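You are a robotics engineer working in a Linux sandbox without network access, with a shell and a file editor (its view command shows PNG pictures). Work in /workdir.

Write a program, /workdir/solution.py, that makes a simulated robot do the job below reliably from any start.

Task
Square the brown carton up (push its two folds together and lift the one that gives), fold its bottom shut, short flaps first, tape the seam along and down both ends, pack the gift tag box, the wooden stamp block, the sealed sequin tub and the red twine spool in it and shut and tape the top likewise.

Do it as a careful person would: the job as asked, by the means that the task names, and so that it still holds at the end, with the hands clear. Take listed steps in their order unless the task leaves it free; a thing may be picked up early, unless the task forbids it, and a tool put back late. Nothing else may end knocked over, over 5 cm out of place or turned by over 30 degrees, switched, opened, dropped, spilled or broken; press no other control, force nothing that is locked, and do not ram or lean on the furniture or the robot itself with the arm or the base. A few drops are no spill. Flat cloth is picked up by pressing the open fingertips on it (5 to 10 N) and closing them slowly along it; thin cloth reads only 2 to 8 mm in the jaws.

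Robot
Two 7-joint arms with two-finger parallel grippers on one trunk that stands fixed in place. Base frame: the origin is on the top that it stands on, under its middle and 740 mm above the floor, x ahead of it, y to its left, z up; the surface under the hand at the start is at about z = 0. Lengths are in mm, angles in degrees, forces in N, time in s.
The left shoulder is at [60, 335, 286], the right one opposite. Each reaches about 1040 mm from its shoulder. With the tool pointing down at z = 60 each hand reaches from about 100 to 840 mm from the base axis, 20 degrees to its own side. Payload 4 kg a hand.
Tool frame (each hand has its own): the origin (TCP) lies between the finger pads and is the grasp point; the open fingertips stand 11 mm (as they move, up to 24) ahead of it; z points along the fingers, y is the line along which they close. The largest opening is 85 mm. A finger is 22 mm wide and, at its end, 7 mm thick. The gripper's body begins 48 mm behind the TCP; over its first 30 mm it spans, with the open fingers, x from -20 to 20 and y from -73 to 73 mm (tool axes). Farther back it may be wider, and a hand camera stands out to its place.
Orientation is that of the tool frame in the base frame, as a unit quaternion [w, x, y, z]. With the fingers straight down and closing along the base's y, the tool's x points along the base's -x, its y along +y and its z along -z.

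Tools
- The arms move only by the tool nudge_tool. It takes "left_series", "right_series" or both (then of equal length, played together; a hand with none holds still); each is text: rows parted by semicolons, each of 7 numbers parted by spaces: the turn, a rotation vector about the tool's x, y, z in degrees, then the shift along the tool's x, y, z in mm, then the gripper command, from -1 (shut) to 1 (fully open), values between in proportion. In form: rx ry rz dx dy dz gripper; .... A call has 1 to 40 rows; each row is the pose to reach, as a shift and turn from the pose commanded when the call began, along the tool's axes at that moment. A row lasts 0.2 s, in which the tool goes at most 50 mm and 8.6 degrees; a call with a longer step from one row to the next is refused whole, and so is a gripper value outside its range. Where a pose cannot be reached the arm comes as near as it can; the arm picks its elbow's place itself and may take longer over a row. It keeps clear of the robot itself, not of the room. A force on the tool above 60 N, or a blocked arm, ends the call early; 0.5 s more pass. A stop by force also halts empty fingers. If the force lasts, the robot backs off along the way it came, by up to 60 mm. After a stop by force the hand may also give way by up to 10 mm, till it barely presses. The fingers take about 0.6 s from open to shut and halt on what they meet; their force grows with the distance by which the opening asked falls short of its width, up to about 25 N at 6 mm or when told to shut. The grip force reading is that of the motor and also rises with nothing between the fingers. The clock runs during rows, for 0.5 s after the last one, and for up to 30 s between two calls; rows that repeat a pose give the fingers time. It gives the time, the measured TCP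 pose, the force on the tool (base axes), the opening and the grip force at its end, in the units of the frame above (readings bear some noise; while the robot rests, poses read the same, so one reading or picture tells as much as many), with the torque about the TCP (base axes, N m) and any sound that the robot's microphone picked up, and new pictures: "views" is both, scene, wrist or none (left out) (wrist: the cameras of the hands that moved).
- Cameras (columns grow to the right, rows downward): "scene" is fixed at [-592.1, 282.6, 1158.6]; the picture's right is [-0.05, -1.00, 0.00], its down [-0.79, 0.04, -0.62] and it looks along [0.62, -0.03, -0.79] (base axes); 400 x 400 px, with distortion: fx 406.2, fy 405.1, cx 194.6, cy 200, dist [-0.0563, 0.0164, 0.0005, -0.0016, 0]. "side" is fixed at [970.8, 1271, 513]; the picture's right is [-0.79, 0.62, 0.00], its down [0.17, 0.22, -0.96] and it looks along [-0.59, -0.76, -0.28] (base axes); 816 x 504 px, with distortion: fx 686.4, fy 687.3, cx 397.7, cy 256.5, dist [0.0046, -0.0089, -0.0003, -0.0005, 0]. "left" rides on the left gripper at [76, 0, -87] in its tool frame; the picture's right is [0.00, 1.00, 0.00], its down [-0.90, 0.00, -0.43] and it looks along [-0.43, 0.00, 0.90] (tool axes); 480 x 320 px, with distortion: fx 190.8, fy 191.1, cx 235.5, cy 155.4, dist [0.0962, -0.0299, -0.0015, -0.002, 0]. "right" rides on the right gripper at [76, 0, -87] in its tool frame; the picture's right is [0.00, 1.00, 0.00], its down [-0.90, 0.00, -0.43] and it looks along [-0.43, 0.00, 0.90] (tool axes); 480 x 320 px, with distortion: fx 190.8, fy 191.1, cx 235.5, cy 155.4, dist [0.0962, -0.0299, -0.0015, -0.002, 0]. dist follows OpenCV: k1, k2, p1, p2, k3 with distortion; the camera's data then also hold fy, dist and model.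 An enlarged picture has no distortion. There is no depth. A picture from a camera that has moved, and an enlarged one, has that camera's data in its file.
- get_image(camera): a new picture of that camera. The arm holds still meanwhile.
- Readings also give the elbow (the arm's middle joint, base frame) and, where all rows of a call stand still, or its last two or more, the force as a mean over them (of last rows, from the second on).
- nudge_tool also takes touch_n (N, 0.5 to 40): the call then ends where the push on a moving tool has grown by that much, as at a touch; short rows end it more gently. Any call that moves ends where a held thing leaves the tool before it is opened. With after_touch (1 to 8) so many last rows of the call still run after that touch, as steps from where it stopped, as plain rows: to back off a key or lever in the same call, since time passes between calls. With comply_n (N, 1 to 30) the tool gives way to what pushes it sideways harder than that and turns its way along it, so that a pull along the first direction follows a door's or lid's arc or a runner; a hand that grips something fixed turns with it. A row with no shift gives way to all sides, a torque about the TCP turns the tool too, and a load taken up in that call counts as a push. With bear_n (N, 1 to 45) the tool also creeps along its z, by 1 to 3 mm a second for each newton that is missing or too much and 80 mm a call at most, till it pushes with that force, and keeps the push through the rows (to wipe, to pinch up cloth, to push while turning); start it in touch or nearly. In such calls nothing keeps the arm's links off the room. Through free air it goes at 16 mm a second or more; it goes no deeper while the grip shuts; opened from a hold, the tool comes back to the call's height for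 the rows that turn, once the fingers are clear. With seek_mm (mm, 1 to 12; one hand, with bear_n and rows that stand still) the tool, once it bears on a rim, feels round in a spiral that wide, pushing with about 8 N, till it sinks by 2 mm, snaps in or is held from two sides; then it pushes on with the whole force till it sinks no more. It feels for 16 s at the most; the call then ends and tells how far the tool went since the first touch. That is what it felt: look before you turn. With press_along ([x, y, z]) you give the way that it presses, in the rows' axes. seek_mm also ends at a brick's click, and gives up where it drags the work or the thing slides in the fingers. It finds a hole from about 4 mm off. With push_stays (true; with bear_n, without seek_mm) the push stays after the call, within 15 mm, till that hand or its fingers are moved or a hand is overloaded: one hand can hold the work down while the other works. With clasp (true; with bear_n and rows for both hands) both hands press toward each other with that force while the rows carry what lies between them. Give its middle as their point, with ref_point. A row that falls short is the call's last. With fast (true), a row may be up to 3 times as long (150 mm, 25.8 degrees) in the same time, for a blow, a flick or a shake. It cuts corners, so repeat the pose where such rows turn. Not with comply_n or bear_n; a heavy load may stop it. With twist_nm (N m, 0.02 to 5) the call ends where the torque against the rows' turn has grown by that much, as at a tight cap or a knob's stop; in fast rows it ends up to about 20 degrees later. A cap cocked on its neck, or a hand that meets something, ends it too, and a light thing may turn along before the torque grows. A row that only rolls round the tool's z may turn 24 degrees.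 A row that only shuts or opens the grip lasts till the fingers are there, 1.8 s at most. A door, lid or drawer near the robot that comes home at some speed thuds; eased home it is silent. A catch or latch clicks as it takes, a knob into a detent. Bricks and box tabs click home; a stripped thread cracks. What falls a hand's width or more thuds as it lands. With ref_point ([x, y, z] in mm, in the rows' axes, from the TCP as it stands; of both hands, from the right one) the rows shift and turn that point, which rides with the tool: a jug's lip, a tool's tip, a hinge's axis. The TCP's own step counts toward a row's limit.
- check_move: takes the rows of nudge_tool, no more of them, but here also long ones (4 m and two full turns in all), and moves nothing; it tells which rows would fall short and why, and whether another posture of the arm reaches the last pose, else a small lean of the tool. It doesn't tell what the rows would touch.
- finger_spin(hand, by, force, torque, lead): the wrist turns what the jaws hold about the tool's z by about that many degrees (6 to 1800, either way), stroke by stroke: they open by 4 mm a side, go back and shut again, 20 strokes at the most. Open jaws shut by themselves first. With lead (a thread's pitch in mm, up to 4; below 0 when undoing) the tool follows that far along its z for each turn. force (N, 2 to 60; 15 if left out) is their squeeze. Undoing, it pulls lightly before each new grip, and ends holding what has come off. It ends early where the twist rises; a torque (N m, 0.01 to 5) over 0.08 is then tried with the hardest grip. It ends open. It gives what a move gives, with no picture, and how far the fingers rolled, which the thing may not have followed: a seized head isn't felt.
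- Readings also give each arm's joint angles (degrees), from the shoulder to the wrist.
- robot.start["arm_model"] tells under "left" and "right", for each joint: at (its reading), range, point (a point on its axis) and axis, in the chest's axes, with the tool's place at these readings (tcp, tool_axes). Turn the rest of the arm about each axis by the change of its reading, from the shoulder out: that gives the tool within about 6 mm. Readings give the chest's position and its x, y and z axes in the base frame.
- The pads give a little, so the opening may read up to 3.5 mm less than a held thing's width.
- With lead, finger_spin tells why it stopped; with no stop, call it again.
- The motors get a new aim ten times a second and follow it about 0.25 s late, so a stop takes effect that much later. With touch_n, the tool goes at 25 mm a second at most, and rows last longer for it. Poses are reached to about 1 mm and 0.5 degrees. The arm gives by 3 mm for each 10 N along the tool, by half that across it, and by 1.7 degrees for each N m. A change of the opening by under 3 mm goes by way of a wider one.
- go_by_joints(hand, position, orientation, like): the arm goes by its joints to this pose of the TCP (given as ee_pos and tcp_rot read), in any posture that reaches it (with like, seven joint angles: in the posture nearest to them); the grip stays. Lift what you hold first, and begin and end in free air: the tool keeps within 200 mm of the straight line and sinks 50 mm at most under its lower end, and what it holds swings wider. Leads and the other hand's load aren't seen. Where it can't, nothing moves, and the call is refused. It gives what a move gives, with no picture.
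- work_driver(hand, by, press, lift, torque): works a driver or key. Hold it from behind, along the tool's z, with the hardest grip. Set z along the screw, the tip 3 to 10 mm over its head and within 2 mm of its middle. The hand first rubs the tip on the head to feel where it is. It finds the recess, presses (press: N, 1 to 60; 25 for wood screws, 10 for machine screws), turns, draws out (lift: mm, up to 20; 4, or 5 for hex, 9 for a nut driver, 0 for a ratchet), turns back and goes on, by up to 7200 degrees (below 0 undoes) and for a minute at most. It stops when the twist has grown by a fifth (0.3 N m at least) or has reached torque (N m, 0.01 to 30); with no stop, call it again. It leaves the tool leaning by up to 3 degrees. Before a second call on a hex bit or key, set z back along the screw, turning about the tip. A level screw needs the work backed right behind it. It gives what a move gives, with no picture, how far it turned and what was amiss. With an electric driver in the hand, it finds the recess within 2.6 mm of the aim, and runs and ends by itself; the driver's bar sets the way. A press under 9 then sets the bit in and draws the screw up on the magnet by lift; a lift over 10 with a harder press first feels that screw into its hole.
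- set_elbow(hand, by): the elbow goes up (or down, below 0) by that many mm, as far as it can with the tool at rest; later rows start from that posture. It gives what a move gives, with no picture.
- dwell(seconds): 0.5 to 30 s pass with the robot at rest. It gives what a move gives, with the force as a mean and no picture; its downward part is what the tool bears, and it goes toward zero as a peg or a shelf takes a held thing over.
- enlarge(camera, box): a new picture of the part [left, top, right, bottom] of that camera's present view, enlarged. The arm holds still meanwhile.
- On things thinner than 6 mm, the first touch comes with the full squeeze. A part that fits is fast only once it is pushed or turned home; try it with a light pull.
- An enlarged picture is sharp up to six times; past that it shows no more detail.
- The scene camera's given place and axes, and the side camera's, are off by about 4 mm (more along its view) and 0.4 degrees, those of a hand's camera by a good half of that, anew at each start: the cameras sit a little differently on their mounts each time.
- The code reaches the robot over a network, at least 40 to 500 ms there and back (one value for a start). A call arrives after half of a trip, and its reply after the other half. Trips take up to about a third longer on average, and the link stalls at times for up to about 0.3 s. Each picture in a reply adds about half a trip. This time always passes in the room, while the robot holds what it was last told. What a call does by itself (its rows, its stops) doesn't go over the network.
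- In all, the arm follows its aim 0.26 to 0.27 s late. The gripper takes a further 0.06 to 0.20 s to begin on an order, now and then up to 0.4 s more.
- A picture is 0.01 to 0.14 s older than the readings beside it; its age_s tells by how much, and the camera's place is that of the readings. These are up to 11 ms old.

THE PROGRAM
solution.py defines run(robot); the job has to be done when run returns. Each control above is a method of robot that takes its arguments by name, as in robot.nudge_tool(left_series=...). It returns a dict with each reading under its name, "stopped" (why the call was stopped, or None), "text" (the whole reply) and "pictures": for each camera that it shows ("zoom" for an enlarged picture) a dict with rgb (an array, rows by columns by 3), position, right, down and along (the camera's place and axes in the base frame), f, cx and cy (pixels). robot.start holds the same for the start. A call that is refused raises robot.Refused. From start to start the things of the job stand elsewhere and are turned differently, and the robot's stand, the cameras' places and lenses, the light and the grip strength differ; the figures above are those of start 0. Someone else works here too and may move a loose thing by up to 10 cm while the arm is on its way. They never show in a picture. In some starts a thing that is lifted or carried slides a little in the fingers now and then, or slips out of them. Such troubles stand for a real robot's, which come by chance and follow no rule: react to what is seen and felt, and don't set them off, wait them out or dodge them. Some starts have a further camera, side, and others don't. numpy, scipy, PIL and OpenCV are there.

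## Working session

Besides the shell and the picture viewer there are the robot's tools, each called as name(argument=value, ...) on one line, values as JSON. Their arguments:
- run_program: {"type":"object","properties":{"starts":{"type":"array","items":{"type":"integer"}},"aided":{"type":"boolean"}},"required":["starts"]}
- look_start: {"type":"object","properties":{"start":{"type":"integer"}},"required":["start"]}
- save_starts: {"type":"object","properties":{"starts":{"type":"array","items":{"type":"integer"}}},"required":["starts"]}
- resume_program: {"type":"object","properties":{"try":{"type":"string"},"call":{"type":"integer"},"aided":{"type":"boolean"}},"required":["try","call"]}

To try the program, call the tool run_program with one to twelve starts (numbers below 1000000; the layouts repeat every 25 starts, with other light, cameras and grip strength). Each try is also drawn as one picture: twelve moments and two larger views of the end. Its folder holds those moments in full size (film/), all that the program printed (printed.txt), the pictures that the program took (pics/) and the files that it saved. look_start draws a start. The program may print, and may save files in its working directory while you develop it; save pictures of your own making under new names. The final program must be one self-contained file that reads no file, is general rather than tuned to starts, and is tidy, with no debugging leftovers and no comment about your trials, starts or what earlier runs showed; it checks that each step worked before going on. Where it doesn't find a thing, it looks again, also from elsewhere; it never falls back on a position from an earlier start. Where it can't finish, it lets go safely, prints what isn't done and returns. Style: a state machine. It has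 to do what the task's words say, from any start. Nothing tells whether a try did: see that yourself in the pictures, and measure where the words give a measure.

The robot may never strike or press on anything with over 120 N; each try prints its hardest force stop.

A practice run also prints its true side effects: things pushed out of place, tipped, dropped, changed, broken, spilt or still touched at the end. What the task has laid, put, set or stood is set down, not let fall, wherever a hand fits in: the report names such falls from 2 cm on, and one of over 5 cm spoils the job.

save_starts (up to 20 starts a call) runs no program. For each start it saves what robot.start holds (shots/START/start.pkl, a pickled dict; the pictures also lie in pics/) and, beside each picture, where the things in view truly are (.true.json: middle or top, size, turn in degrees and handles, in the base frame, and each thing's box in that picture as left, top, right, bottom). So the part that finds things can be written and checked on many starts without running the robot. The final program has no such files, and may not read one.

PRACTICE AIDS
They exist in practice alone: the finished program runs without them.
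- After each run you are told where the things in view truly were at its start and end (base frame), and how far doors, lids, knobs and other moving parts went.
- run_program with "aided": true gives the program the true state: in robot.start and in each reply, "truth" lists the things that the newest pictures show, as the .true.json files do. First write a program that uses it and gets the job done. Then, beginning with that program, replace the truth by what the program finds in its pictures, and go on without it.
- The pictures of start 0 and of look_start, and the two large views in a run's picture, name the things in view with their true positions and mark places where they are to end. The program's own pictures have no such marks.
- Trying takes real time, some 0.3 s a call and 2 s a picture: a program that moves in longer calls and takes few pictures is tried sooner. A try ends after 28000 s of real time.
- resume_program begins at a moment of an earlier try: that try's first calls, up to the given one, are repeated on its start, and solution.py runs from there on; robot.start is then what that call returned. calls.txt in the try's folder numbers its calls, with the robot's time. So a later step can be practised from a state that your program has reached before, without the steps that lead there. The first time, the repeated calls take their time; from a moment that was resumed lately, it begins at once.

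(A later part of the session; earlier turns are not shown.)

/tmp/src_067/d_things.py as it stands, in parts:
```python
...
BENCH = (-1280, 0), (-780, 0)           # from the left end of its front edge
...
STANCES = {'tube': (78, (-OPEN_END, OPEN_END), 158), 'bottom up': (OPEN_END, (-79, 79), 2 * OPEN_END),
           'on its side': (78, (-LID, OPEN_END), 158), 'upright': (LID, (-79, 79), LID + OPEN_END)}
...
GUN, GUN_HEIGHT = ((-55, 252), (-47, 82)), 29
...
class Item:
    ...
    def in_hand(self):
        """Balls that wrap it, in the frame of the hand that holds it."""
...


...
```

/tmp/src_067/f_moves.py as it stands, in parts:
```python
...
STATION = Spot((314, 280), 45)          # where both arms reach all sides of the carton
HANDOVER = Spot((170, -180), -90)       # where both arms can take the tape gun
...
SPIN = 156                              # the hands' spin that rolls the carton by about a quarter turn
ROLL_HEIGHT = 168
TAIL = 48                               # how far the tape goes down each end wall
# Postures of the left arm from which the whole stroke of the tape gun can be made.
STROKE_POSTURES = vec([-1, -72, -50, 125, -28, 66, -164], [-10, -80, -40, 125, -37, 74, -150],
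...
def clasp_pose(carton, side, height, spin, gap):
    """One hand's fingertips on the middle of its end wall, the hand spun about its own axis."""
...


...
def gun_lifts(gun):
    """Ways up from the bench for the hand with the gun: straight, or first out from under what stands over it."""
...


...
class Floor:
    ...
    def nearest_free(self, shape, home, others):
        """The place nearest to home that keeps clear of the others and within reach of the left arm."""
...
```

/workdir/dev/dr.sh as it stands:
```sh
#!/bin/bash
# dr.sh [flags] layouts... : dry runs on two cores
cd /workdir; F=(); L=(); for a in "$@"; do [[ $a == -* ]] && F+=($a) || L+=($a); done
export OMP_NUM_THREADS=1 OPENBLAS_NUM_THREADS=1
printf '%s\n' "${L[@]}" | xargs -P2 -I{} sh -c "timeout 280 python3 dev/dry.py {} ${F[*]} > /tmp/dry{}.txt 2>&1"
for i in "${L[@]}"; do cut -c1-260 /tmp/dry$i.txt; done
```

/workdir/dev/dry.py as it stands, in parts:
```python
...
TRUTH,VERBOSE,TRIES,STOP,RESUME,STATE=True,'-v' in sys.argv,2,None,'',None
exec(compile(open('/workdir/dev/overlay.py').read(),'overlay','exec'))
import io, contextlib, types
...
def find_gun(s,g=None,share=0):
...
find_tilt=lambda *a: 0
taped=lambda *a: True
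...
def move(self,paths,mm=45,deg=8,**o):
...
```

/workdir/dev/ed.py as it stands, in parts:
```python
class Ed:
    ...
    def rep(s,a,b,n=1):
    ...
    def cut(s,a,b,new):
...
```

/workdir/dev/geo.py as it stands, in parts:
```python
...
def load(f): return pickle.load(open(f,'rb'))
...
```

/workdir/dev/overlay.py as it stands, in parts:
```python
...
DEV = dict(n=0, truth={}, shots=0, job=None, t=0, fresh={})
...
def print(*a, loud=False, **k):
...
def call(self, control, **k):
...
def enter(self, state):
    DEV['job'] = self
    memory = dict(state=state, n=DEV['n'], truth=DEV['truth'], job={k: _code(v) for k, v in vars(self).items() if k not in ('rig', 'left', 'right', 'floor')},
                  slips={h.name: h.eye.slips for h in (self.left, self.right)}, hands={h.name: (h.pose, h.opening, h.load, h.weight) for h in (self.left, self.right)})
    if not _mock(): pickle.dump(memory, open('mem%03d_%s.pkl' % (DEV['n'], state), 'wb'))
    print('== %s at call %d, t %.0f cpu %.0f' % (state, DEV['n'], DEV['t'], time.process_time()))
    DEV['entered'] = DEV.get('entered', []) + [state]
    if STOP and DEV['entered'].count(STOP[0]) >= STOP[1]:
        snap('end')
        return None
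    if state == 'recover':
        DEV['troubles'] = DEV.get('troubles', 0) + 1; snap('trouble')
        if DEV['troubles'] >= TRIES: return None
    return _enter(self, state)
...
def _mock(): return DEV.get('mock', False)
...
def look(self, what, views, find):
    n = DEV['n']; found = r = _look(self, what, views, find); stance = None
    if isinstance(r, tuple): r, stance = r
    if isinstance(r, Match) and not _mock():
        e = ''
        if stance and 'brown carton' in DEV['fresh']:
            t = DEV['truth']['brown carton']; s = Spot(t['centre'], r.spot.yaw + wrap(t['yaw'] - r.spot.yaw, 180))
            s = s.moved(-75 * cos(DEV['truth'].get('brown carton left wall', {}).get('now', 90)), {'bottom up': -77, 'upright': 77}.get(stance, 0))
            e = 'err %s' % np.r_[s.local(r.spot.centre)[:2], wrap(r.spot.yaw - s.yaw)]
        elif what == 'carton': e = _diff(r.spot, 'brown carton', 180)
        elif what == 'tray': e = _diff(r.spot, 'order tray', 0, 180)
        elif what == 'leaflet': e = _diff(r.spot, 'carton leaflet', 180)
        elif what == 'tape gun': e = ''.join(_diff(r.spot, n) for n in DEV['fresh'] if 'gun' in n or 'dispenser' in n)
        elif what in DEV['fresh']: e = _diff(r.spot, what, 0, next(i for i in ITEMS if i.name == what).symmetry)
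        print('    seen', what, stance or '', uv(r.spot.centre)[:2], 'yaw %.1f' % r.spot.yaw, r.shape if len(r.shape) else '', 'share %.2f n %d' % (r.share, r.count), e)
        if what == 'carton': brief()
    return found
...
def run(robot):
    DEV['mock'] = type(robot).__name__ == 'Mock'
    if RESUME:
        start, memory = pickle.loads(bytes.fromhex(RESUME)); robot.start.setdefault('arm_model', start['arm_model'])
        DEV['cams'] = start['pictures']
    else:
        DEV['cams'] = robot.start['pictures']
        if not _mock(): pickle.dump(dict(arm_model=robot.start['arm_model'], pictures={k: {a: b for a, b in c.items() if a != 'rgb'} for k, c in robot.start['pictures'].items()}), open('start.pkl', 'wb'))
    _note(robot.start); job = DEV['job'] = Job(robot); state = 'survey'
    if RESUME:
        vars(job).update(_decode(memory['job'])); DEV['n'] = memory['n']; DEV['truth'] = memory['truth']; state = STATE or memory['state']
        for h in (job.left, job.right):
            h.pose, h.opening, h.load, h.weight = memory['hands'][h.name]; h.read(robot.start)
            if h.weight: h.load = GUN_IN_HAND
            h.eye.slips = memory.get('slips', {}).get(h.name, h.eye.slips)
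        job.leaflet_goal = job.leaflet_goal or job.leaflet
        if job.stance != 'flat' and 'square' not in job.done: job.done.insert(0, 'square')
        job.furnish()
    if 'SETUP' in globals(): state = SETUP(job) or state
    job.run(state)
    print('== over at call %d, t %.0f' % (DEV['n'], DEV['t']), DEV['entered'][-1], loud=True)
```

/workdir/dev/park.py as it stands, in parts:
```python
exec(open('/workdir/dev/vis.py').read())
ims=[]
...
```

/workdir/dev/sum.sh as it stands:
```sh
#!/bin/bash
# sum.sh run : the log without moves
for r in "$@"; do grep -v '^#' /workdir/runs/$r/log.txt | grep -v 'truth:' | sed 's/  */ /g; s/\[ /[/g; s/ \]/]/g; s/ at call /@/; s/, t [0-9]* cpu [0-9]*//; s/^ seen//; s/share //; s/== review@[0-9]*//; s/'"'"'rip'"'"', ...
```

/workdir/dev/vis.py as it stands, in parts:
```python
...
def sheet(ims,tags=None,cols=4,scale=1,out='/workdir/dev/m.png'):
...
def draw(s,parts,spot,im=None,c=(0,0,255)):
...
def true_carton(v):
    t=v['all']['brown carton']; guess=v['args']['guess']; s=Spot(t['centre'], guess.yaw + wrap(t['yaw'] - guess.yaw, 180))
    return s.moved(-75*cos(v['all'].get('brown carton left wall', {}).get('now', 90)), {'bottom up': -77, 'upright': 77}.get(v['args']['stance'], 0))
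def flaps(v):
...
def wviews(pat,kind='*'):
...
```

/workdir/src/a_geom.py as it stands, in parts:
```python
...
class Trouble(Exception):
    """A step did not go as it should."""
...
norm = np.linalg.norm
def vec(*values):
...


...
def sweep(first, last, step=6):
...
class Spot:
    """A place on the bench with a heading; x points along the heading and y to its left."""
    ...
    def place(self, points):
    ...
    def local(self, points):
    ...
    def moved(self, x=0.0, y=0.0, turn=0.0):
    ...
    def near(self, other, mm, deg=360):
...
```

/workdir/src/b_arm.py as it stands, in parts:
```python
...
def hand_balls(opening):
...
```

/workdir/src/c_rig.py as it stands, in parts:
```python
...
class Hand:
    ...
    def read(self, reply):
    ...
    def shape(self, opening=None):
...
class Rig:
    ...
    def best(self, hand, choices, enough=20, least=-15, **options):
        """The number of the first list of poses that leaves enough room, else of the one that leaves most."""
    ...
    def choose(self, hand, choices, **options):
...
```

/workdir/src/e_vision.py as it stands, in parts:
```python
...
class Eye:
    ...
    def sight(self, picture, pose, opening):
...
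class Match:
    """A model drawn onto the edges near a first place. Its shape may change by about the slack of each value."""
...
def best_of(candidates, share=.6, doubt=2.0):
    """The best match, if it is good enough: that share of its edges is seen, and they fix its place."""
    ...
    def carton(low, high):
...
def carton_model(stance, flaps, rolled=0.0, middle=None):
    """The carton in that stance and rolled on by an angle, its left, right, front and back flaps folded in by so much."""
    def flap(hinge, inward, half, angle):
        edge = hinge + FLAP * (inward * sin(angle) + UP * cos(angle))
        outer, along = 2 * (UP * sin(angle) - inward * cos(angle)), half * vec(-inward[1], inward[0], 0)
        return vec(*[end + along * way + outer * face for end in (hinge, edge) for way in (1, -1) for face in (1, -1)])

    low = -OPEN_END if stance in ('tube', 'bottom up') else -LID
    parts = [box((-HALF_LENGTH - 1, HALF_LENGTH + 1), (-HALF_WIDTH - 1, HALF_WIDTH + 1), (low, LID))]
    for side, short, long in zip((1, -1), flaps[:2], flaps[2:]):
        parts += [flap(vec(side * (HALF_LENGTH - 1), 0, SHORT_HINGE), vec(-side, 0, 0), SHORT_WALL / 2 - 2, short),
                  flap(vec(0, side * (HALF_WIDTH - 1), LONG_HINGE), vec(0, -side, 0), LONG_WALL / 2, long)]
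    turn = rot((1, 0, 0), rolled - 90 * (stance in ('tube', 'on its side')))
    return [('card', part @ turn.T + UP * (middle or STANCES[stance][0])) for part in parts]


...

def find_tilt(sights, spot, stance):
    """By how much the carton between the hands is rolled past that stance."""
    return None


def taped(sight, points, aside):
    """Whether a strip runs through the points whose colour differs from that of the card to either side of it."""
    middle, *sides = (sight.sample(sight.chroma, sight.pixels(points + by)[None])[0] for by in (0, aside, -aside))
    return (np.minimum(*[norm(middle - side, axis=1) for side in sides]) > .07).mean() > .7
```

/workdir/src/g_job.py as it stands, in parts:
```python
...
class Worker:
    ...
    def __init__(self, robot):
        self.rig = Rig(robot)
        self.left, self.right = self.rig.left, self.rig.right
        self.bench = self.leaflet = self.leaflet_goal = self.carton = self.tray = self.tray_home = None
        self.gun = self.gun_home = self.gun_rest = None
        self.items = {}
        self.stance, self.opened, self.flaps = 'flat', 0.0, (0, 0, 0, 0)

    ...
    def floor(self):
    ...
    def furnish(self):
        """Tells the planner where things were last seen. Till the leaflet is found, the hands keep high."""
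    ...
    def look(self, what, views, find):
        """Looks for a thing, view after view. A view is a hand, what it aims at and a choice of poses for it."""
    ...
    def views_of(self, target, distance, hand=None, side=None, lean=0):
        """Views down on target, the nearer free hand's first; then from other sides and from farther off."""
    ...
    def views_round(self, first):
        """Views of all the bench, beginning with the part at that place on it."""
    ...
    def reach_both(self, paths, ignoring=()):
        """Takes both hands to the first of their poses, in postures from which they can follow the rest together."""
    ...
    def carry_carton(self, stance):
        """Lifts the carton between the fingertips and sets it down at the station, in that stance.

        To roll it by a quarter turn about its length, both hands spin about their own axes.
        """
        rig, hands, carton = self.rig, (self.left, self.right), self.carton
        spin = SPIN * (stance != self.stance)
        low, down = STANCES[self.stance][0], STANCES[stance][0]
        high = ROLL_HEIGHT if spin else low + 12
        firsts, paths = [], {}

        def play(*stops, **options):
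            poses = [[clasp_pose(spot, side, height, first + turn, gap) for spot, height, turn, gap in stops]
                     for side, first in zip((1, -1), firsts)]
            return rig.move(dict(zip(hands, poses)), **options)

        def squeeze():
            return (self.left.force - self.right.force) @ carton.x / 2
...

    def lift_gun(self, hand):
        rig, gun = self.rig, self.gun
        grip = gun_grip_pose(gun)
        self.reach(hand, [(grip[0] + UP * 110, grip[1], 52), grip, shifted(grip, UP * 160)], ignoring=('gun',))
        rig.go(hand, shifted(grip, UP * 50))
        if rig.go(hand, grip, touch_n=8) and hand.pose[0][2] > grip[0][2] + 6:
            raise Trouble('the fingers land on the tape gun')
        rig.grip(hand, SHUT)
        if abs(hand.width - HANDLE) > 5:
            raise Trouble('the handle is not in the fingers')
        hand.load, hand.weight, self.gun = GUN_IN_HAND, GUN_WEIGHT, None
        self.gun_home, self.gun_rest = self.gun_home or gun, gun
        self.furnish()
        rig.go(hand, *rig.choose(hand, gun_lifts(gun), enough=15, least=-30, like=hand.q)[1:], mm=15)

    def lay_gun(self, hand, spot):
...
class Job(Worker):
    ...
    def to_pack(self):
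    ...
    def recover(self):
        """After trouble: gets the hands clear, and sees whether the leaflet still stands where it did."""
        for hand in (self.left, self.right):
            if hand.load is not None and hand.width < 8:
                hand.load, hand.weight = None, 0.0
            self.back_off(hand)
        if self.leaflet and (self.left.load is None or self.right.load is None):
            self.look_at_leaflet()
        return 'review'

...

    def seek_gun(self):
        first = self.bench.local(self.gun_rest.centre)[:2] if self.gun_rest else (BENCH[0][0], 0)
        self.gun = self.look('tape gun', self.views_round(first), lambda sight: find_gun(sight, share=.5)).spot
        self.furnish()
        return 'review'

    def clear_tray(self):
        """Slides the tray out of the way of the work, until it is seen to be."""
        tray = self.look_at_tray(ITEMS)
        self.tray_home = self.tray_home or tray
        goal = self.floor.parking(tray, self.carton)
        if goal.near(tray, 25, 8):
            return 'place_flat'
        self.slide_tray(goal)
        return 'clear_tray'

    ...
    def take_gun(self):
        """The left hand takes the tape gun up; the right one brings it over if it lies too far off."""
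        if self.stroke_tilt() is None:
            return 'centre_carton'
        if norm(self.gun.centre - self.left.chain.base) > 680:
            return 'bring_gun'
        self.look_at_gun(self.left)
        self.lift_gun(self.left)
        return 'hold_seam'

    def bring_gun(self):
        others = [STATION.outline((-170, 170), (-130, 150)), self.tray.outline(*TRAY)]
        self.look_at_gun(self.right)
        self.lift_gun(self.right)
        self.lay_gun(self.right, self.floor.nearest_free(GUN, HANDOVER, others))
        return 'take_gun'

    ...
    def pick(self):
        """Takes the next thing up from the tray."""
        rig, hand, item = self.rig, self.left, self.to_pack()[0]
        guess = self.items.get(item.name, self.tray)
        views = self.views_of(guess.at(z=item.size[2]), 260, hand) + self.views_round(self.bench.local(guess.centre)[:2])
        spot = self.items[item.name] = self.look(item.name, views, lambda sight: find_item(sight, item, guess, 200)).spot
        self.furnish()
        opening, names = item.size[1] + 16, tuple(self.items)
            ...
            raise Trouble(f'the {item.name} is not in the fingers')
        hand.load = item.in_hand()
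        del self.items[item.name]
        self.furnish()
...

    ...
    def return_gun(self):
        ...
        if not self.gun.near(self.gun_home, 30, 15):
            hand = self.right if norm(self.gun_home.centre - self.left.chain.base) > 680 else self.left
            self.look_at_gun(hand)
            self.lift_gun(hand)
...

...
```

View /workdir/dev/m.png

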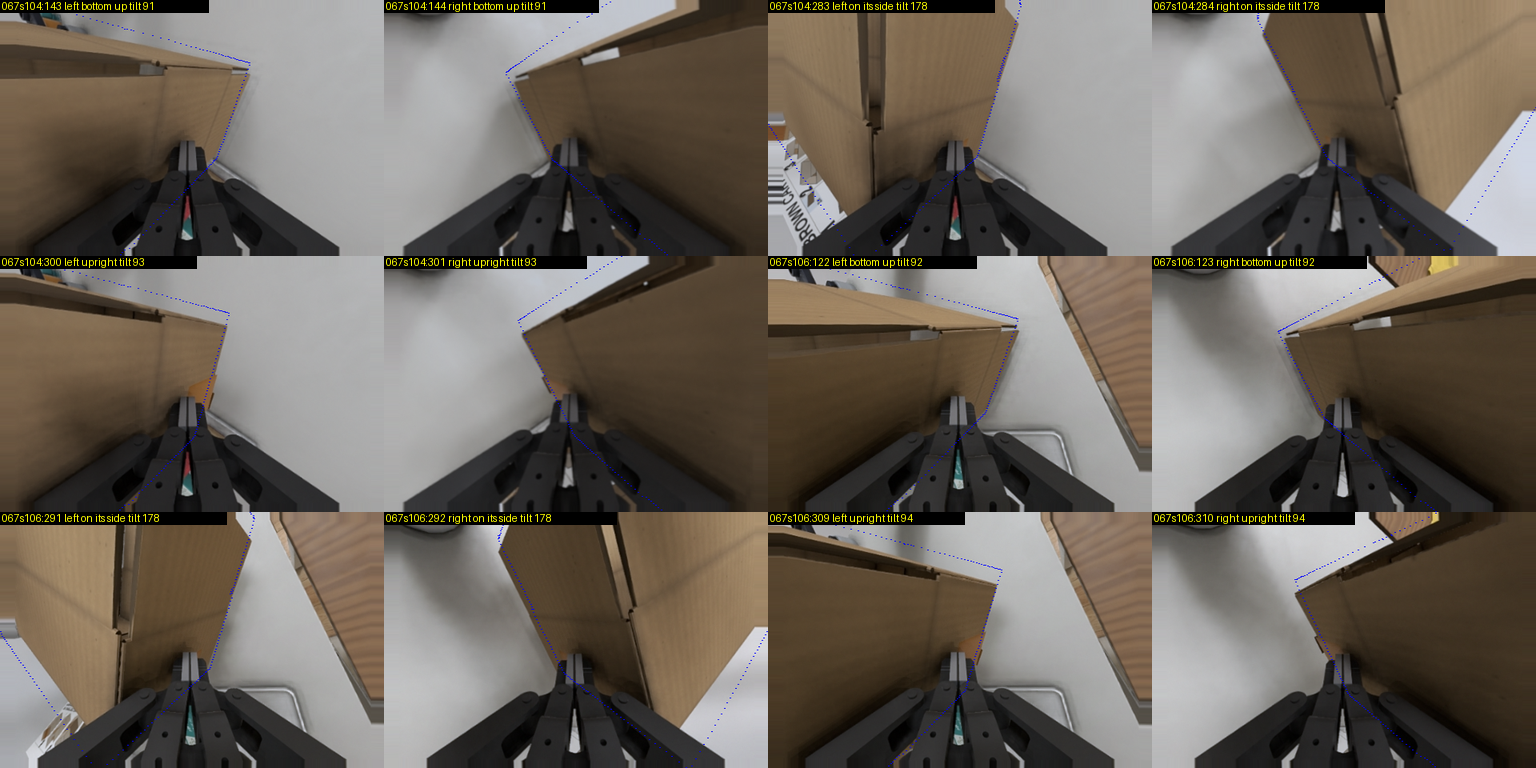

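```bash
cd /workdir; cat > /tmp/b.py <<'EOF'
exec(open('/workdir/dev/vis.py').read())
V=wviews('067_start1*','roll'); ims=[]; tags=[]
for v in V:
    a=v['args']; st=list(STANCES); stance=a['stance']; after=st[st.index(stance)+1]
    t=v['all'].get('brown carton'); s=v['s']
    model=lambda r,m: carton_model(after,(0,)*4,r,m)
    ms=[Match(s,model,STATION.moved(y=y),(r,ROLL_HEIGHT-10),(10,10)) for y in (-10,0) for r in (-8,0,8)]
    m=max(ms,key=lambda m:m.worth)
    true={'bottom up':t['tilt']-90,'on its side':t['tilt']-180,'upright':90-t['tilt']}[after]
    print(v['tag'],v['hand'],after,'true',true,m.shape,STATION.local(m.spot.centre)[:2],round(m.spot.yaw,1),'share %.2f n %d'%(m.share,m.count),m.doubt)
    ims.append(draw(s,model(*m.shape),m.spot))
sheet(ims[:8],cols=4,scale=.8)
EOF
python3 /tmp/b.py
```

```text
067s104:143 left bottom up true 1 [  0.7 155.7] [-1.6 -9.5] 45.3 share 0.76 n 91 [1.3 1.7 0.3 0.3 6.8]
067s104:144 right bottom up true 1 [ -0.1 159.5] [  1.2 -16.9] 41.1 share 0.88 n 68 [1.7 1.8 0.8 0.2 8.6]
067s104:283 left on its side true -2 [ -1.5 154.9] [-4.4 -7. ] 43.7 share 0.74 n 91 [1.1 0.7 0.6 1.5 0.7]
067s104:284 right on its side true -2 [ -0.5 155. ] [  0.2 -11.2] 44.4 share 0.68 n 79 [0.6 1.  0.5 1.2 0.6]
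067s104:300 left upright true -3 [ -3.1 158. ] [-2.2 -8.1] 44.7 share 0.82 n 113 [ 2.3  3.   0.1  0.2 10. ]
067s104:301 right upright true -3 [ -3.  157.9] [  1.4 -10.8] 44.6 share 0.94 n 59 [2.3 3.8 1.8 0.2 8.5]
067s105:127 left bottom up true -1 [  0.2 149.1] [ -4.7 -10.8] 44.6 share 0.75 n 92 [1.4 1.4 0.6 0.5 7.1]
067s105:128 right bottom up true -1 [ -1.3 159. ] [  1.5 -15.4] 41.2 share 0.90 n 71 [1.8 1.7 0.7 0.2 8.5]
067s105:273 left on its side true -2 [ -2.1 154.3] [-5.5 -5.9] 44.3 share 0.72 n 97 [1.1 0.7 0.6 1.4 0.6]
067s105:274 right on its side true -2 [ -0.8 153.4] [-1.4 -9.3] 45.3 share 0.69 n 85 [0.4 0.8 0.5 1.  0.6]
067s105:291 left upright true -3 [ -2.1 161.1] [-1.3 -9.9] 44.5 share 0.83 n 84 [0.6 1.  0.2 0.5 3.3]
067s105:292 right upright true -3 [ -2.4 159.1] [ 1.9 -4.8] 47.3 share 0.70 n 70 [1.8 1.5 0.3 0.3 7.9]
067s106:122 left bottom up true 2 [  2.  153.1] [ -0.5 -12.1] 44.5 share 0.86 n 101 [1.1 1.2 0.3 0.3 4.6]
067s106:123 right bottom up true 2 [ -0.6 159.3] [  0.1 -13.3] 40.8 share 0.78 n 61 [1.7 1.7 0.7 0.2 8.2]
067s106:291 left on its side true -2 [ -3.1 152.8] [-6.  -5.7] 43.0 share 0.80 n 103 [1.  0.5 0.6 1.2 0.5]
067s106:292 right on its side true -2 [ -1.5 152.3] [-3.8 -8.3] 43.1 share 0.71 n 89 [0.6 1.  0.7 1.2 0.4]
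067s106:309 left upright true -4 [ -4.5 159. ] [  2.3 -21.8] 51.1 share 1.00 n 72 [2.4 2.6 1.1 0.2 7.5]
067s106:310 right upright true -4 [ -4.  158.9] [-1.  -7.4] 45.2 share 0.80 n 52 [2.5 3.3 1.5 0.3 9.3]
067s111:107 left bottom up true 2 [  1.8 152.8] [ -1.2 -12.1] 46.1 share 0.72 n 86 [1.4 1.7 0.3 0.3 5.2]
067s111:108 right bottom up true 2 [  1.6 152. ] [ -0.9 -10. ] 46.2 share 0.70 n 87 [1.5 1.4 0.3 0.3 5.6]
```

```bash
cd /workdir; for r in 104 105 106 111; do W=200 dev/sum.sh 067_start$r | grep '^roll'; done; grep -A22 '== roll' runs/067_start104/log.txt | sed -n 8,40p | cut -c1-150
```

```text
roll@131 tilt None spin 156 squeeze 9.286741132976896   carton bottom up [418.3 32.9] yaw 45.0 [0.6 0.9 0.3 0.3] 0.83 n 126 err [0.4 2.4 0.] 
roll@269 tilt None spin 156 squeeze 8.285534251194543   carton on its side [422.2 34.8] yaw 44.4 [0.8 1.2 0. 0.4] 0.98 n 163 err [2.6 0.6 -0.6] 
roll@291 tilt None spin 156 squeeze 10.254634678087777   carton upright [420.1 31.3] yaw 45.0 [0.1 0.7 0. 0.9] 0.90 n 136 err [-1.6 1.3 -0.] 
roll@111 tilt None spin 156 squeeze 10.536122617542281   carton bottom up [417.9 32.2] yaw 45.2 [1.1 0.6 0.1 0.4] 0.79 n 120 err [-0.1 3. 0.2] 
roll@256 tilt None spin 156 squeeze 6.712756866085176   carton on its side [420.5 32.3] yaw 45.0 [0.9 1.3 0. 0.5] 0.98 n 162 err [1.6 0.9 0.] 
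roll@281 tilt None spin 156 squeeze 8.344085150946844   carton upright [418.7 32.1] yaw 45.3 [0.5 0.4 1.4 0.6] 0.92 n 139 err [-2.3 2.7 0.3] 
roll@111 tilt None spin 156 squeeze 8.314430065701135   carton bottom up [418.3 34.4] yaw 43.7 [1.3 0.9 1. -0.7] 0.93 n 142 err [-0.4 2.2 -0.3] 
roll@278 tilt None spin 156 squeeze 10.951227012686344   carton on its side [421.3 32.7] yaw 43.4 [0.2 1. 0. -0.2] 0.94 n 156 err [1.7 -0.2 -0.6] 
roll@299 tilt None spin 156 squeeze 7.44020187451689   carton upright [419.3 31.8] yaw 45.5 [0.9 0.3 1.4 -0.1] 0.93 n 140 err [-1.7 1.5 0.5] 
roll@96 tilt None spin 156 squeeze 10.138060424510474   carton bottom up [419.9 38.1] yaw 47.1 [0.3 0.1 -0.2 2.] 0.65 n 80 err [2.3 -1.9 0.1] 
#138 t376 n l [598.  -17.5  97.1] F [-0.1  0.6 -0.3] w0 [-56  63 -59  87  28  84   2]  
#138 t376 n r [285.8 -11.2  96.5] F [-0.2  0.4 -0.4] w0 [ -76  -40 -152  112   41    6  144]  
#139 t378 n l [575.1 -18.6  98.3] F [ 1.8  0.  -0.5] w0 [-58  62 -60  92  27  81   0]  
#139 t378 n r [303.8 -15.1  97.1] F [-1.3 -0.6 -1.2] w0 [ -78  -41 -154  109   42    8  145]  
#140 t380 n l [574.  -18.   98.4] F [ 4.5 -0.3 -0.2] w0 [-57  62 -60  92  28  80  -1]  
#140 t380 n r [304.3 -15.   97.8] F [-5.2 -0.8 -0.5] w0 [ -79  -40 -154  109   42    7  146]  
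#141 t380 n l [573.9 -18.7  98.5] F [ 7.1  0.1 -0.6] w0 [-58  62 -60  93  28  80  -1]  
#141 t380 n r [305.2 -14.7  97.2] F [-6.9 -0.4 -0.4] w0 [ -79  -40 -155  109   42    7  146]  
#142 t387 n l [552.4  23.3 187.8] F [ 9.3  0.6 -1.5] w0 [ -31   37  -18   90   -6   84 -130]  
#142 t387 n r [285.8  24.  186.1] F [-9.3 -0.7 -0.3] w0 [ -64  -32 -130  111  -22   17   56]  
tilt None spin 156 squeeze 9.286741132976896
#145 t390 n l [552.6  23.8 158.8] F [10.9  0.6 -0.3] w0 [ -30   40  -17   91   -6   81 -130]  
#145 t390 n r [285.9  23.3 157.9] F [-10.5  -0.3   0.8] w0 [ -67  -34 -135  113  -24   12   57]  
#146 t391 n l [552.5  24.5 146.8] F [9.6 0.8 5.3] w0 [ -31   41  -18   92   -6   79 -130]  
#146 t391 n r [285.7  22.1 147.1] F [-13.9  -0.6   8.8] w0 [ -69  -35 -137  114  -25    9   58]  
#147 t393 n l [572.7  24.1 143.9] F [ 0.3 -0.6 -0.3] w0 [ -31   43  -17   88   -5   81 -129]  
--
== roll at call 269, t 697 cpu 65
#270 t701 n l [548.4  59.7 302.7] F [ 0.  -0.1 -0.9] w0 [ -8  27   4  78 -10 100  13]  
#271 t703 g l [548.1  58.5 303.8] F [-0.5  0.2  0.3] w0 [-23  29 -22  77  -2 100   2]  
#272 t704 n l [579.7  40.6 256.9] F [ 0.3 -0.1 -1.3] w0 [-32  38 -25  75  -4  99  21]  
#273 t706 g l [580.9  41.6 256.5] F [-0.2 -0.5 -0.3] w0 [-35  40 -31  75  -1  99  18]  
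#274 t709 n r [ 346.3 -109.5  499.9] F [0.  0.3 0. ] w0 [ -46  -20 -114   94  133  -10   36]  
#275 t712 g r [ 346.2 -109.9  499.9] F [-0.1 -0.2  0.4] w0 [-39 -30 -95  94 103 -22  58]  
#276 t713 n r [413.9 -61.9 567.7] F [-0.2 -0.1 -0.7] w0 [ -48  -30 -101   89   87  -10   81]  
#277 t715 g r [414.3 -63.9 567.4] F [-0.7  0.1  0.5] w0 [ -52  -25 -112   89   87   -2   86]  
#278 t718 n r [246.8  24.7 254. ] F [-0.5  0.1 -1.1] w0 [ -77  -16 -159  110   34   31  158]  
#279 t723 n l [570.3  40.7 147.7] F [-0.6 -0.4 -0.4] w0 [-34  46 -29  85   2  83  20]  
#279 t723 n r [257.9  27.5 147.5] F [-0.1  0.1  0. ] w0 [ -73  -30 -150  117   38   12  148]  
#280 t725 n l [549.4  40.2 145.9] F [ 1.3  0.1 -0.2] w0 [-35  44 -30  90   1  79  19]  
#280 t725 n r [278.2  27.4 147.4] F [-1.4  0.   0.4] w0 [ -77  -31 -152  114   38   12  150]  
#281 t726 n l [548.7  39.7 145.8] F [ 6.6  0.1 -0.7] w0 [-35  44 -30  90   1  79  19]  
#281 t726 n r [279.6  26.6 147.4] F [-6.7  0.4 -0.6] w0 [ -78  -31 -153  114   38   12  150]  
```

```bash
cd /workdir; cat > /tmp/e.py <<'EOF'
exec(open('/workdir/dev/ed.py').read())
with Ed('src/e_vision.py') as e:
    e.cut('def find_tilt(','def taped(','''def find_tilt(sight, spot, height, stance):
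    """By how much the carton between the hands is rolled past that stance; 0 if the picture does not tell."""
    def model(rolled, middle):
        return carton_model(stance, (0,) * 4, rolled, middle)

    found = best_of((Match(sight, model, spot, (rolled, height), (10, 10)) for rolled in range(-16, 17, 8)), .65, 4)
    return found.shape[0] if found else 0


''')
with Ed('src/f_moves.py') as e:
    e.rep('''ROLL_HEIGHT = 168
''','''ROLL_HEIGHT = 168
ROLL_DRIFT = vec(0, -8, -12)            # how far the carton moves off the fingertips while it rolls on them
''')
with Ed('src/g_job.py') as e:
    e.cut('        firsts, paths = [], {}','    def lift_gun(','''        drift = ROLL_DRIFT * bool(spin)
        goal, firsts, paths = STATION.moved(*-drift[:2]), [], {}

        def play(*stops, **options):
            poses = [[clasp_pose(spot, side, height, first + turn, gap) for spot, height, turn, gap in stops]
                     for side, first in zip((1, -1), firsts)]
            return rig.move(dict(zip(hands, poses)), **options)

        def squeeze():
            return (self.left.force - self.right.force) @ carton.x / 2

        way = [(carton, low + 110, 0, 30), (carton, low, 0, 18), (carton, low, 0, 0), (carton, high, 0, 0)]
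        way += [(goal, high, turn, 0) for turn in sweep(0, spin * 1.08, 8)]
        way += [(goal, down, spin, 0), (goal, down, spin, 20), (goal, down + 110, spin, 40)]
        for hand, side in zip(hands, (1, -1)):
            starts = (-55, -45, -70, -85, -100) if spin else (0, 45, -45, 90, -90)
            choices = [[clasp_pose(spot, side, height, first + turn, gap) for spot, height, turn, gap in way]
                       for first in starts]
            paths[hand] = rig.choose(hand, choices, ignoring=('carton', 'other arm'))
            firsts.append(next(first for first, poses in zip(starts, choices) if poses is paths[hand]))
        self.reach_both(paths, ('carton',))
        if play(way[1], touch_n=5):
            raise Trouble('the hands land on the carton')
        gap = -1.0
        for _ in range(5):
            play((carton, low, 0, gap), mm=5)
            if squeeze() > 6.5:
                break
            gap -= min(3.0, (8 - squeeze()) / 2)
        else:
            raise Trouble('the hands find no hold on the carton')
        self.carton = STATION
        play((carton, high, 0, gap), *[(goal, high, turn, gap) for turn in sweep(0, spin, 8)], mm=15)
        for _ in range(2 * bool(spin and squeeze() > 3)):
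            tilt = find_tilt(rig.sight(self.left), STATION, high + drift[2], stance)
            print('tilt', tilt, 'spin', spin, 'squeeze', squeeze())
            if abs(tilt) < 1.5:
                break
            spin = min(spin - tilt * SPIN / 90, SPIN * 1.08)
            play((goal, high, spin, gap))
        if squeeze() > 3:
            high = down - drift[2] - 6
            play((goal, high + 16, spin, gap), mm=15)
            play((goal, high, spin, gap), mm=4)
        play((goal, high, spin, 20), mm=5)
        play((goal, high + 110, spin, 40))

''')
with Ed('dev/dry.py') as e:
    pass
EOF
python3 /tmp/e.py; grep -n "high - 70" src/g_job.py; sed -n 1,5p runs/067_start111/printed.txt; tail -12 runs/067_start111/log.txt | cut -c1-250
```

```text
place_flat: no free way for the right arm
hold_seam: the load slipped out of the fingers
== over at call 178, t 418 recover
#172 t400 g r [347.3  64.5 398. ] F [ 0.4 -0.4 -0.6] w85 [ -95  -38 -121   49  139  -98   46]  
#173 t401 n r [366.5  62.7 458.5] F [-0.6 -0.8  0.3] w85 [ -98  -39 -118   35  136 -104   18]  
#174 t403 g r [366.6  63.4 461.4] F [-0.4  0.4  0.8] w85 [-101  -37 -130   34  145 -103   14]  
    seen carton bottom up [414.2  45.1] yaw 43.6 [80.6 79.2 52.5 57.3] share 0.89 n 174 err [-3.4 -1.4  0.6]
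    truth: carton [419, -33, 127] yaw -137 tilt 90, back B=53.2, back T=1.8, front B=52.3, left B=87.9, left wall=90.8, right B=87.8
tilt 0
#176 t407 n r [405.8 197.8 400.6] F [-0.4  0.3  0.6] w85 [-109  -43 -126   35  151 -102   21]  
#177 t418 n l [125.9  27.8 332.2] F [0.8 0.4 3.9] w0 [  -1  -70  -44  124  -30   66 -156]  heard: thud | stopped in row 34 (left hand): the held thing left the tool heard: thud | stopped in row 34 (left hand): the held thing left the tool; the comman
hold_seam: the load slipped out of the fingers
== recover at call 177, t 418 cpu 64
    truth: carton [419, -33, 127] yaw -137 tilt 90, back B=53.2, front B=52.3, left B=87.9, left wall=90.8, right B=87.8
== over at call 178, t 418 recover
```

```bash
cd /workdir; cat > /tmp/e.py <<'EOF'
exec(open('/workdir/dev/ed.py').read())
with Ed('src/g_job.py') as e:
    e.rep('''        self.gun = self.gun_home = self.gun_rest = None
''','''        self.gun = self.gun_home = self.gun_rest = self.fallen = None
''')
    e.rep('''        self.gun_home, self.gun_rest = self.gun_home or gun, gun
''','''        if not self.fallen and self.gun_rest is self.gun_home:
            self.gun_home = self.gun_rest = gun
        self.fallen = None
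''')
    e.rep('''            if hand.load is not None and hand.width < 8:
                hand.load, hand.weight = None, 0.0
''','''            if hand.load is not None and hand.width < 8:
                self.fallen = Spot(hand.measured[0] + hand.measured[1] @ hand.load[:, :3].mean(0), 0)
                hand.load, hand.weight = None, 0.0
''')
    e.cut('    def seek_gun(','    def clear_tray(','''    def seek_gun(self):
        views = self.views_round(self.bench.local(self.fallen.centre)[:2] if self.fallen else (BENCH[0][0], 0))
        if self.fallen:
            views = self.views_of(self.fallen.centre, 390) + views
        self.gun = self.look('tape gun', views, lambda sight: find_gun(sight, share=.5)).spot
        self.furnish()
        return 'review'

''')
    e.rep('''        if norm(self.gun.centre - self.left.chain.base) > 680:
            return 'bring_gun'
''','''        if not self.within_reach(self.left, self.gun):
            return 'bring_gun'
''')
    e.rep('''        self.lay_gun(self.right, self.floor.nearest_free(GUN, HANDOVER, others))
''','''        if not self.within_reach(self.left, self.gun_rest):
            self.gun_rest = self.floor.nearest_free(GUN, HANDOVER, others)
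        self.lay_gun(self.right, self.gun_rest)
''')
    e.rep('''    def lift_gun(self, hand):''','''    def within_reach(self, hand, gun):
        """Whether the hand can take the tape gun up or lay it down at that place."""
        return norm(gun.centre - hand.chain.base) < 680 and self.rig.best(
            hand, gun_lifts(gun), enough=-10, least=-10, ignoring=('gun', 'other arm'), shape=hand_balls(52)) is not None

    def lift_gun(self, hand):''')
    e.rep('''            hand = self.right if norm(self.gun_home.centre - self.left.chain.base) > 680 else self.left
''','''            by_left = all(self.within_reach(self.left, spot) for spot in (self.gun, self.gun_home))
            hand = self.left if by_left else self.right
''')
    e.rep('''        guess = self.items.get(item.name, self.tray)
''','''        guess = self.items.get(item.name) or self.fallen or self.tray
''')
    e.rep('''        hand.load = item.in_hand()
''','''        hand.load, self.fallen = item.in_hand(), None
''')
with Ed('dev/overlay.py') as e:
    e.rep('''    if state == 'recover':''','''    if not _mock() and DEV['truth'] and state in ('tape', 'put_gun_down', 'stow') and self.left.load is not None:
        self.rig.call('get_image', camera='left'); h = self.left
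        for n, t in DEV['fresh'].items():
            if 'gun' in n and 'handles' in t: print('    in hand', (vec(*t['handles'][0]) - h.measured[0]) @ h.measured[1], (vec(*t['centre']) - h.measured[0]) @ h.measured[1])
            elif state == 'stow' and n == self.to_pack()[0].name: print('    in hand', (vec(*t['centre']) - h.measured[0]) @ h.measured[1], t['tilt'])
    if state == 'recover':''')
    e.rep("job.leaflet_goal = job.leaflet_goal or job.leaflet","job.leaflet_goal = job.leaflet_goal or job.leaflet\n        if job.gun_rest and job.gun_rest.near(job.gun_home, 1): job.gun_rest = job.gun_home")
with Ed('dev/dry.py') as e:
    pass
EOF
python3 /tmp/e.py; dev/dr.sh 23 5; python3 dev/build.py tries=3 from=067_start111:177
```

```text
23 cpu 134 ['tilt 0', 'tilt 0', '== over at call 451, t 1100 finish']
   bring_gun right room 21 t 24 calls 6 
   pick left room -2 t 12 calls 3 -2 leaflet ball 23 step 3/4 [-174  -72   92   75   87   94   87]
   hold_seam right room 50 t 27 calls 6 
   return_gun right room 50 t 23 calls 11 
5 cpu 83 ['tilt 0', 'tilt 0', '== over at call 402, t 918 finish']
   roll right room 5 t 13 calls 7 5 shelf ball 10 step 0/1 [ -74  -17 -153  110   26   29  168]
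runs/067_start111/mem177_recover.pkl
```

resume_program(try="067_start111", call=177, aided=true)

```text
start 111: the program ran to its end; ended at 1196 s after 367 calls; force stops 0; side effects: none; picture: runs/069_start111/film.png
truly, at the start (base frame, mm): brown carton middle [158.0, 187.0, 2.0], turned -120.0 degrees; gift tag box middle [540.0, 281.0, 20.0], turned -148.0 degrees; brown carton inside top [119.0, 209.0, 79.0], turned -120.0 degrees; wooden stamp block middle [498.0, 452.0, 16.0], turned -155.0 degrees; sealed sequin tub middle [419.0, 403.0, 29.0], turned -151.0 degrees; red twine spool middle [491.0, 351.0, 34.0], turned 29.0 degrees; carton leaflet middle [315.0, -55.0, 133.0], turned -134.0 degrees; order tray middle [497.0, 360.0, 5.0], turned -151.0 degrees; brown carton back top flap middle [161.0, 13.0, 11.0], turned to -0.0 degrees (shut 90.0, open 0.0)
truly, at the end (base frame, mm): brown carton middle [311.0, 206.0, 52.0], turned -139.0 degrees; gift tag box middle [295.0, 290.0, 23.0], turned -139.0 degrees; wooden stamp block middle [300.0, 299.0, 51.0], turned -139.0 degrees; sealed sequin tub middle [198.0, 208.0, 32.0], turned -169.0 degrees; red twine spool middle [236.0, 239.0, 37.0], turned 14.0 degrees; brown carton right top flap middle [202.0, 214.0, 99.0], turned to 89.9 degrees (shut 90.0, open 0.0); brown carton front top flap middle [286.0, 235.0, 103.0], turned to 90.3 degrees (shut 90.0, open 0.0); brown carton back top flap middle [231.0, 288.0, 103.0], turned to 90.1 degrees (shut 90.0, open 0.0); brown carton right wall middle [174.0, 188.0, 52.0], turned to 87.4 degrees (shut 90.0, open 0.0); brown carton left top flap middle [315.0, 309.0, 99.0], turned to 89.9 degrees (shut 90.0, open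 0.0); brown carton back wall middle [206.0, 317.0, 52.0], turned to 92.6 degrees (shut 90.0, open 0.0); brown carton right bottom flap middle [202.0, 214.0, 5.0], turned to 89.7 degrees (shut 90.0, open 0.0); order tray middle [490.0, 361.0, 5.0], turned -151.0 degrees; brown carton left wall middle [343.0, 335.0, 52.0], turned to 87.4 degrees (shut 90.0, open 0.0); brown carton front bottom flap middle [286.0, 235.0, 2.0], turned to 90.0 degrees (shut 90.0, open 0.0); brown carton back bottom flap middle [231.0, 288.0, 2.0], turned to 90.0 degrees (shut 90.0, open 0.0)
truly, parts that move: brown carton back top flap turns from 90 (shut) to 0 (open) degrees: -0 at the start, -3.3 to 90.3 on the way, 90.1 at the end; brown carton right bottom flap turns from 90 (shut) to 0 (open) degrees: 87.8 at the start, 87.8 to 90 on the way, 89.7 at the end; brown carton back bottom flap turns from 90 (shut) to 0 (open) degrees: 53.2 at the start, 53.2 to 90.3 on the way, 90 at the end; brown carton right wall turns from 90 (shut) to 0 (open) degrees: 90.8 at the start, 87.4 to 90.8 on the way, 87.4 at the end; brown carton front bottom flap turns from 90 (shut) to 0 (open) degrees: 52.3 at the start, 52.3 to 90.1 on the way, 90 at the end; brown carton back wall turns from 90 (shut) to 0 (open) degrees: 89.2 at the start, 89.2 to 92.6 on the way, 92.6 at the end; brown carton left bottom flap turns from 90 (shut) to 0 (open) degrees: 87.9 at the start, 87.9 to 90.2 on the way, 89.7 at the end; brown carton right top flap turns from 90 (shut) to 0 (open) degrees: 0 at the start, 0 to 112.1 on the way, 89.9 at the end
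== over at call 544, t 1196 finish
```

```bash
cd /workdir; W=260 dev/sum.sh 069_start111
```

```text
recover@177  leaflet [184.6 260.1] yaw 46.2 0.86 n 245 err [0.7 1.5 0.2]  
put_gun_down@180  in hand [-24.3 0.5 -23.7] [36.1 -16.8 48.3]   carton bottom up [417.9 43.9] yaw 43.0 [79.3 77.4 59.8 59.5] 0.90 n 163 err [0.2 -0.1 -0.] 
take_gun@202  tape gun [-199.2 -121.8] yaw -43.5 0.85 n 128 err [2.7 0.2 0.5] 
hold_seam@212  carton bottom up [413.5 45.7] yaw 44.1 [82. 78.3 53.5 56.6] 0.90 n 160 err [-4.1 -2.1 1.1] tilt 0 
tape@221  in hand [-20.9 0.1 -22.9] [39.7 -17.4 48.7] wall -119.08500438575125 -113.08500438575125 top 6.485714285714295 [rrrr'rip'] far 109.0150793908274 [rrrrrrrrrrrr'rip'] [rrrrrrrrrrrrrr'snap'] 
put_gun_down@246  in hand [-21.1 -0.3 -22.5] [42.2 -16.4 46.5] 
check_tape@263  carton bottom up [412.8 38.8] yaw 43.3 [79.4 80.9 89.7 89.8] 0.84 n 174 err [-0.5 0.7 -0.7] taped 1 [np.True_, np.True_] taped -1 [np.True_, np.True_]   carton bottom up [411.9 39.3] yaw 43.7 [76.7 76.1 89.5 89.5] 0.88 n 200 err [-1.4 0.1 -0.3]
roll@280 tilt -3.136174405962966 spin 156 squeeze 6.993615356337357 tilt -0.5942982782685307 spin 161.43603563700248 squeeze 7.4340510130666795   carton on its side [423.4 27.2] yaw 44.8 [1.1 1.5 0. 1.2] 0.98 n 161 err [3.8 -1.7 -0.2] 
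roll@306 tilt -6.372731063508376 spin 156 squeeze 10.67692529032156 tilt -2.616066125891386 spin 167.04606717674784 squeeze 9.053244302319882   carton upright [418.9 30.9] yaw 44.4 [0.1 0.9 0.3 2.5] 0.91 n 137 err [-1.2 -2.6 0.4] 
pick@325  gift tag box [638.8 323.8] yaw 32.0 1.00 n 63 err [0.1 1.4 -0.] width 53.0 
stow@338  in hand [-8.1 0.1 18.3] 1 set True -0.7000000000000028   carton upright [420.6 29.1] yaw 44.6 [0.4 0.5 1.2 1.3] 0.92 n 111 err [-0.3 -0.1 0.6] 
pick@350  wooden stamp block [730.3 172.9] yaw 24.9 1.00 n 42 err [-1.6 0.6 -0.1] width 52.1 
stow@359  in hand [6.7 0.1 13.7] 0 set True 1.9000000000000057   carton upright [420.7 28.6] yaw 44.6 [0.5 0.4 1.4 1.4] 0.90 n 109 err [-0.2 0.4 0.6] 
pick@368  sealed sequin tub [639. 150.5] yaw 28.5 0.79 n 26 err [-0.4 -0.2 -0.5] width 43.2 
stow@377  in hand [5.4 0.4 12.8] 0 set True 0.5   carton upright [419.3 28.7] yaw 44.7 [-0.1 0.6 1.2 1.2] 0.87 n 107 err [-1.6 0.3 0.7] 
pick@386  red twine spool [654.2 238.4] yaw 27.0 0.68 n 44 err [1.5 0.3 -0.] width 44.3 
stow@395  in hand [-0.9 -0.1 15.6] 0 set True 0.29999999999999716   carton upright [419.2 28.6] yaw 44.6 [-0.1 0.4 1.2 1.2] 0.89 n 109 err [-1.7 0.4 0.6] 
fold_short@403   carton upright [420.1 29.9] yaw 44.5 [81. 80.9 0.5 1.2] 0.85 n 144 err [-0.1 -1.6 0.5] 
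fold_long@411   carton upright [421.8 38.3] yaw 40.1 [75.3 77.5 53.3 52.5] 0.89 n 198 err [-0.9 -0.1 0.1] 
take_gun@443  tape gun [-199.4 -120.3] yaw -42.6 0.87 n 127 err [1.3 -0. 0.4] 
hold_seam@451  carton upright [416.9 39.9] yaw 40.8 [80.1 78.5 52.7 51.9] 0.94 n 182 err [-5.7 -2.1 0.8] tilt 0 
tape@462  in hand [-21.7 0.3 -23.1] [39.5 -16.9 48.5] wall -115.49905957001425 -109.49905957001425 top 1.171428571428578 [rrrr'rip'] far 114.15650573428698 [rrrrrrrrrrr'rip'] [rrrrrrrrrrrrr'snap'] 
put_gun_down@490  in hand [-22.4 -0.2 -22.6] [42.2 -16.8 45.6] 
check_tape@497  carton upright [422. 34.5] yaw 40.9 [79.8 78.4 89.8 89.6] 0.87 n 189 err [0. 0.2 0.9] taped 1 [np.True_, np.True_] taped -1 [np.True_, np.True_]  
return_gun@506 
make_way@506  carton upright [421.5 34.8] yaw 40.6 [73.6 77.1 89.4 89.8] 0.84 n 195 err [-0.4 -0.1 0.6] 
make_way@517  carton upright [383.2 -2.4] yaw 41.6 [75. 77.2 89.2 89.8] 0.87 n 200 err [-0.6 -1.2 0.6] 
make_way@528  carton upright [366.3 -2.] yaw 41.3 [76. 77.1 89.3 89.6] 0.85 n 193 err [-1.2 -0.9 0.3] 
return_tray@530  tray [666.4 239.4] yaw 28.9 0.64 n 76 err [-3.9 2.3 -0.1] 
return_tray@540  tray [602.5 99.] yaw 28.9 0.59 n 70 err [-2.9 7.3 -0.1] 
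finish@542 The carton is packed, shut and taped. 
over@544, t 1196 finish 
```

View /workdir/runs/069_start111/film.png

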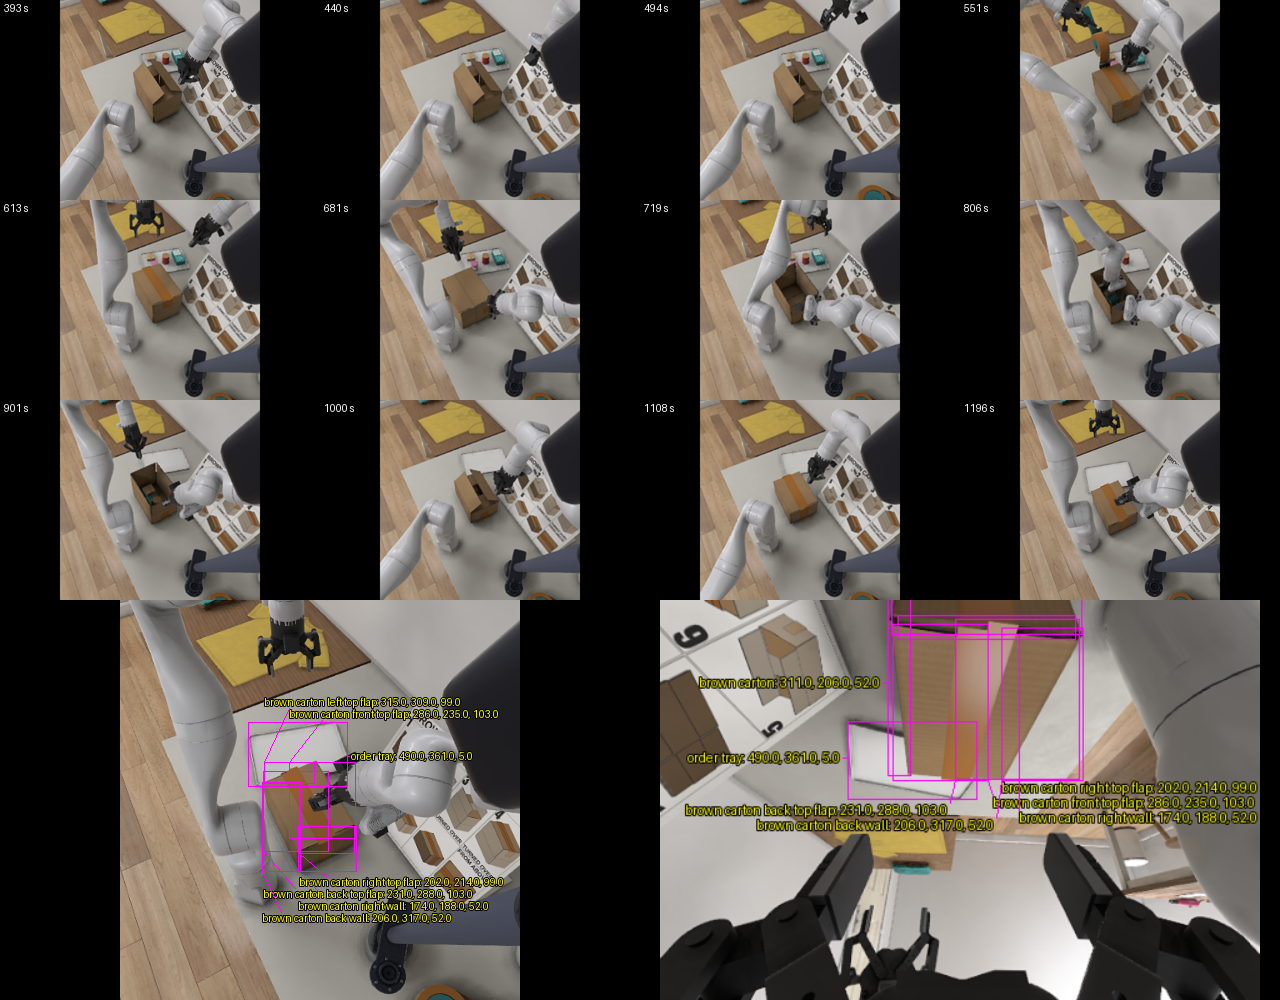

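```bash
cd /workdir; python3 dev/build.py tries=4
```

```text
(no output)
```

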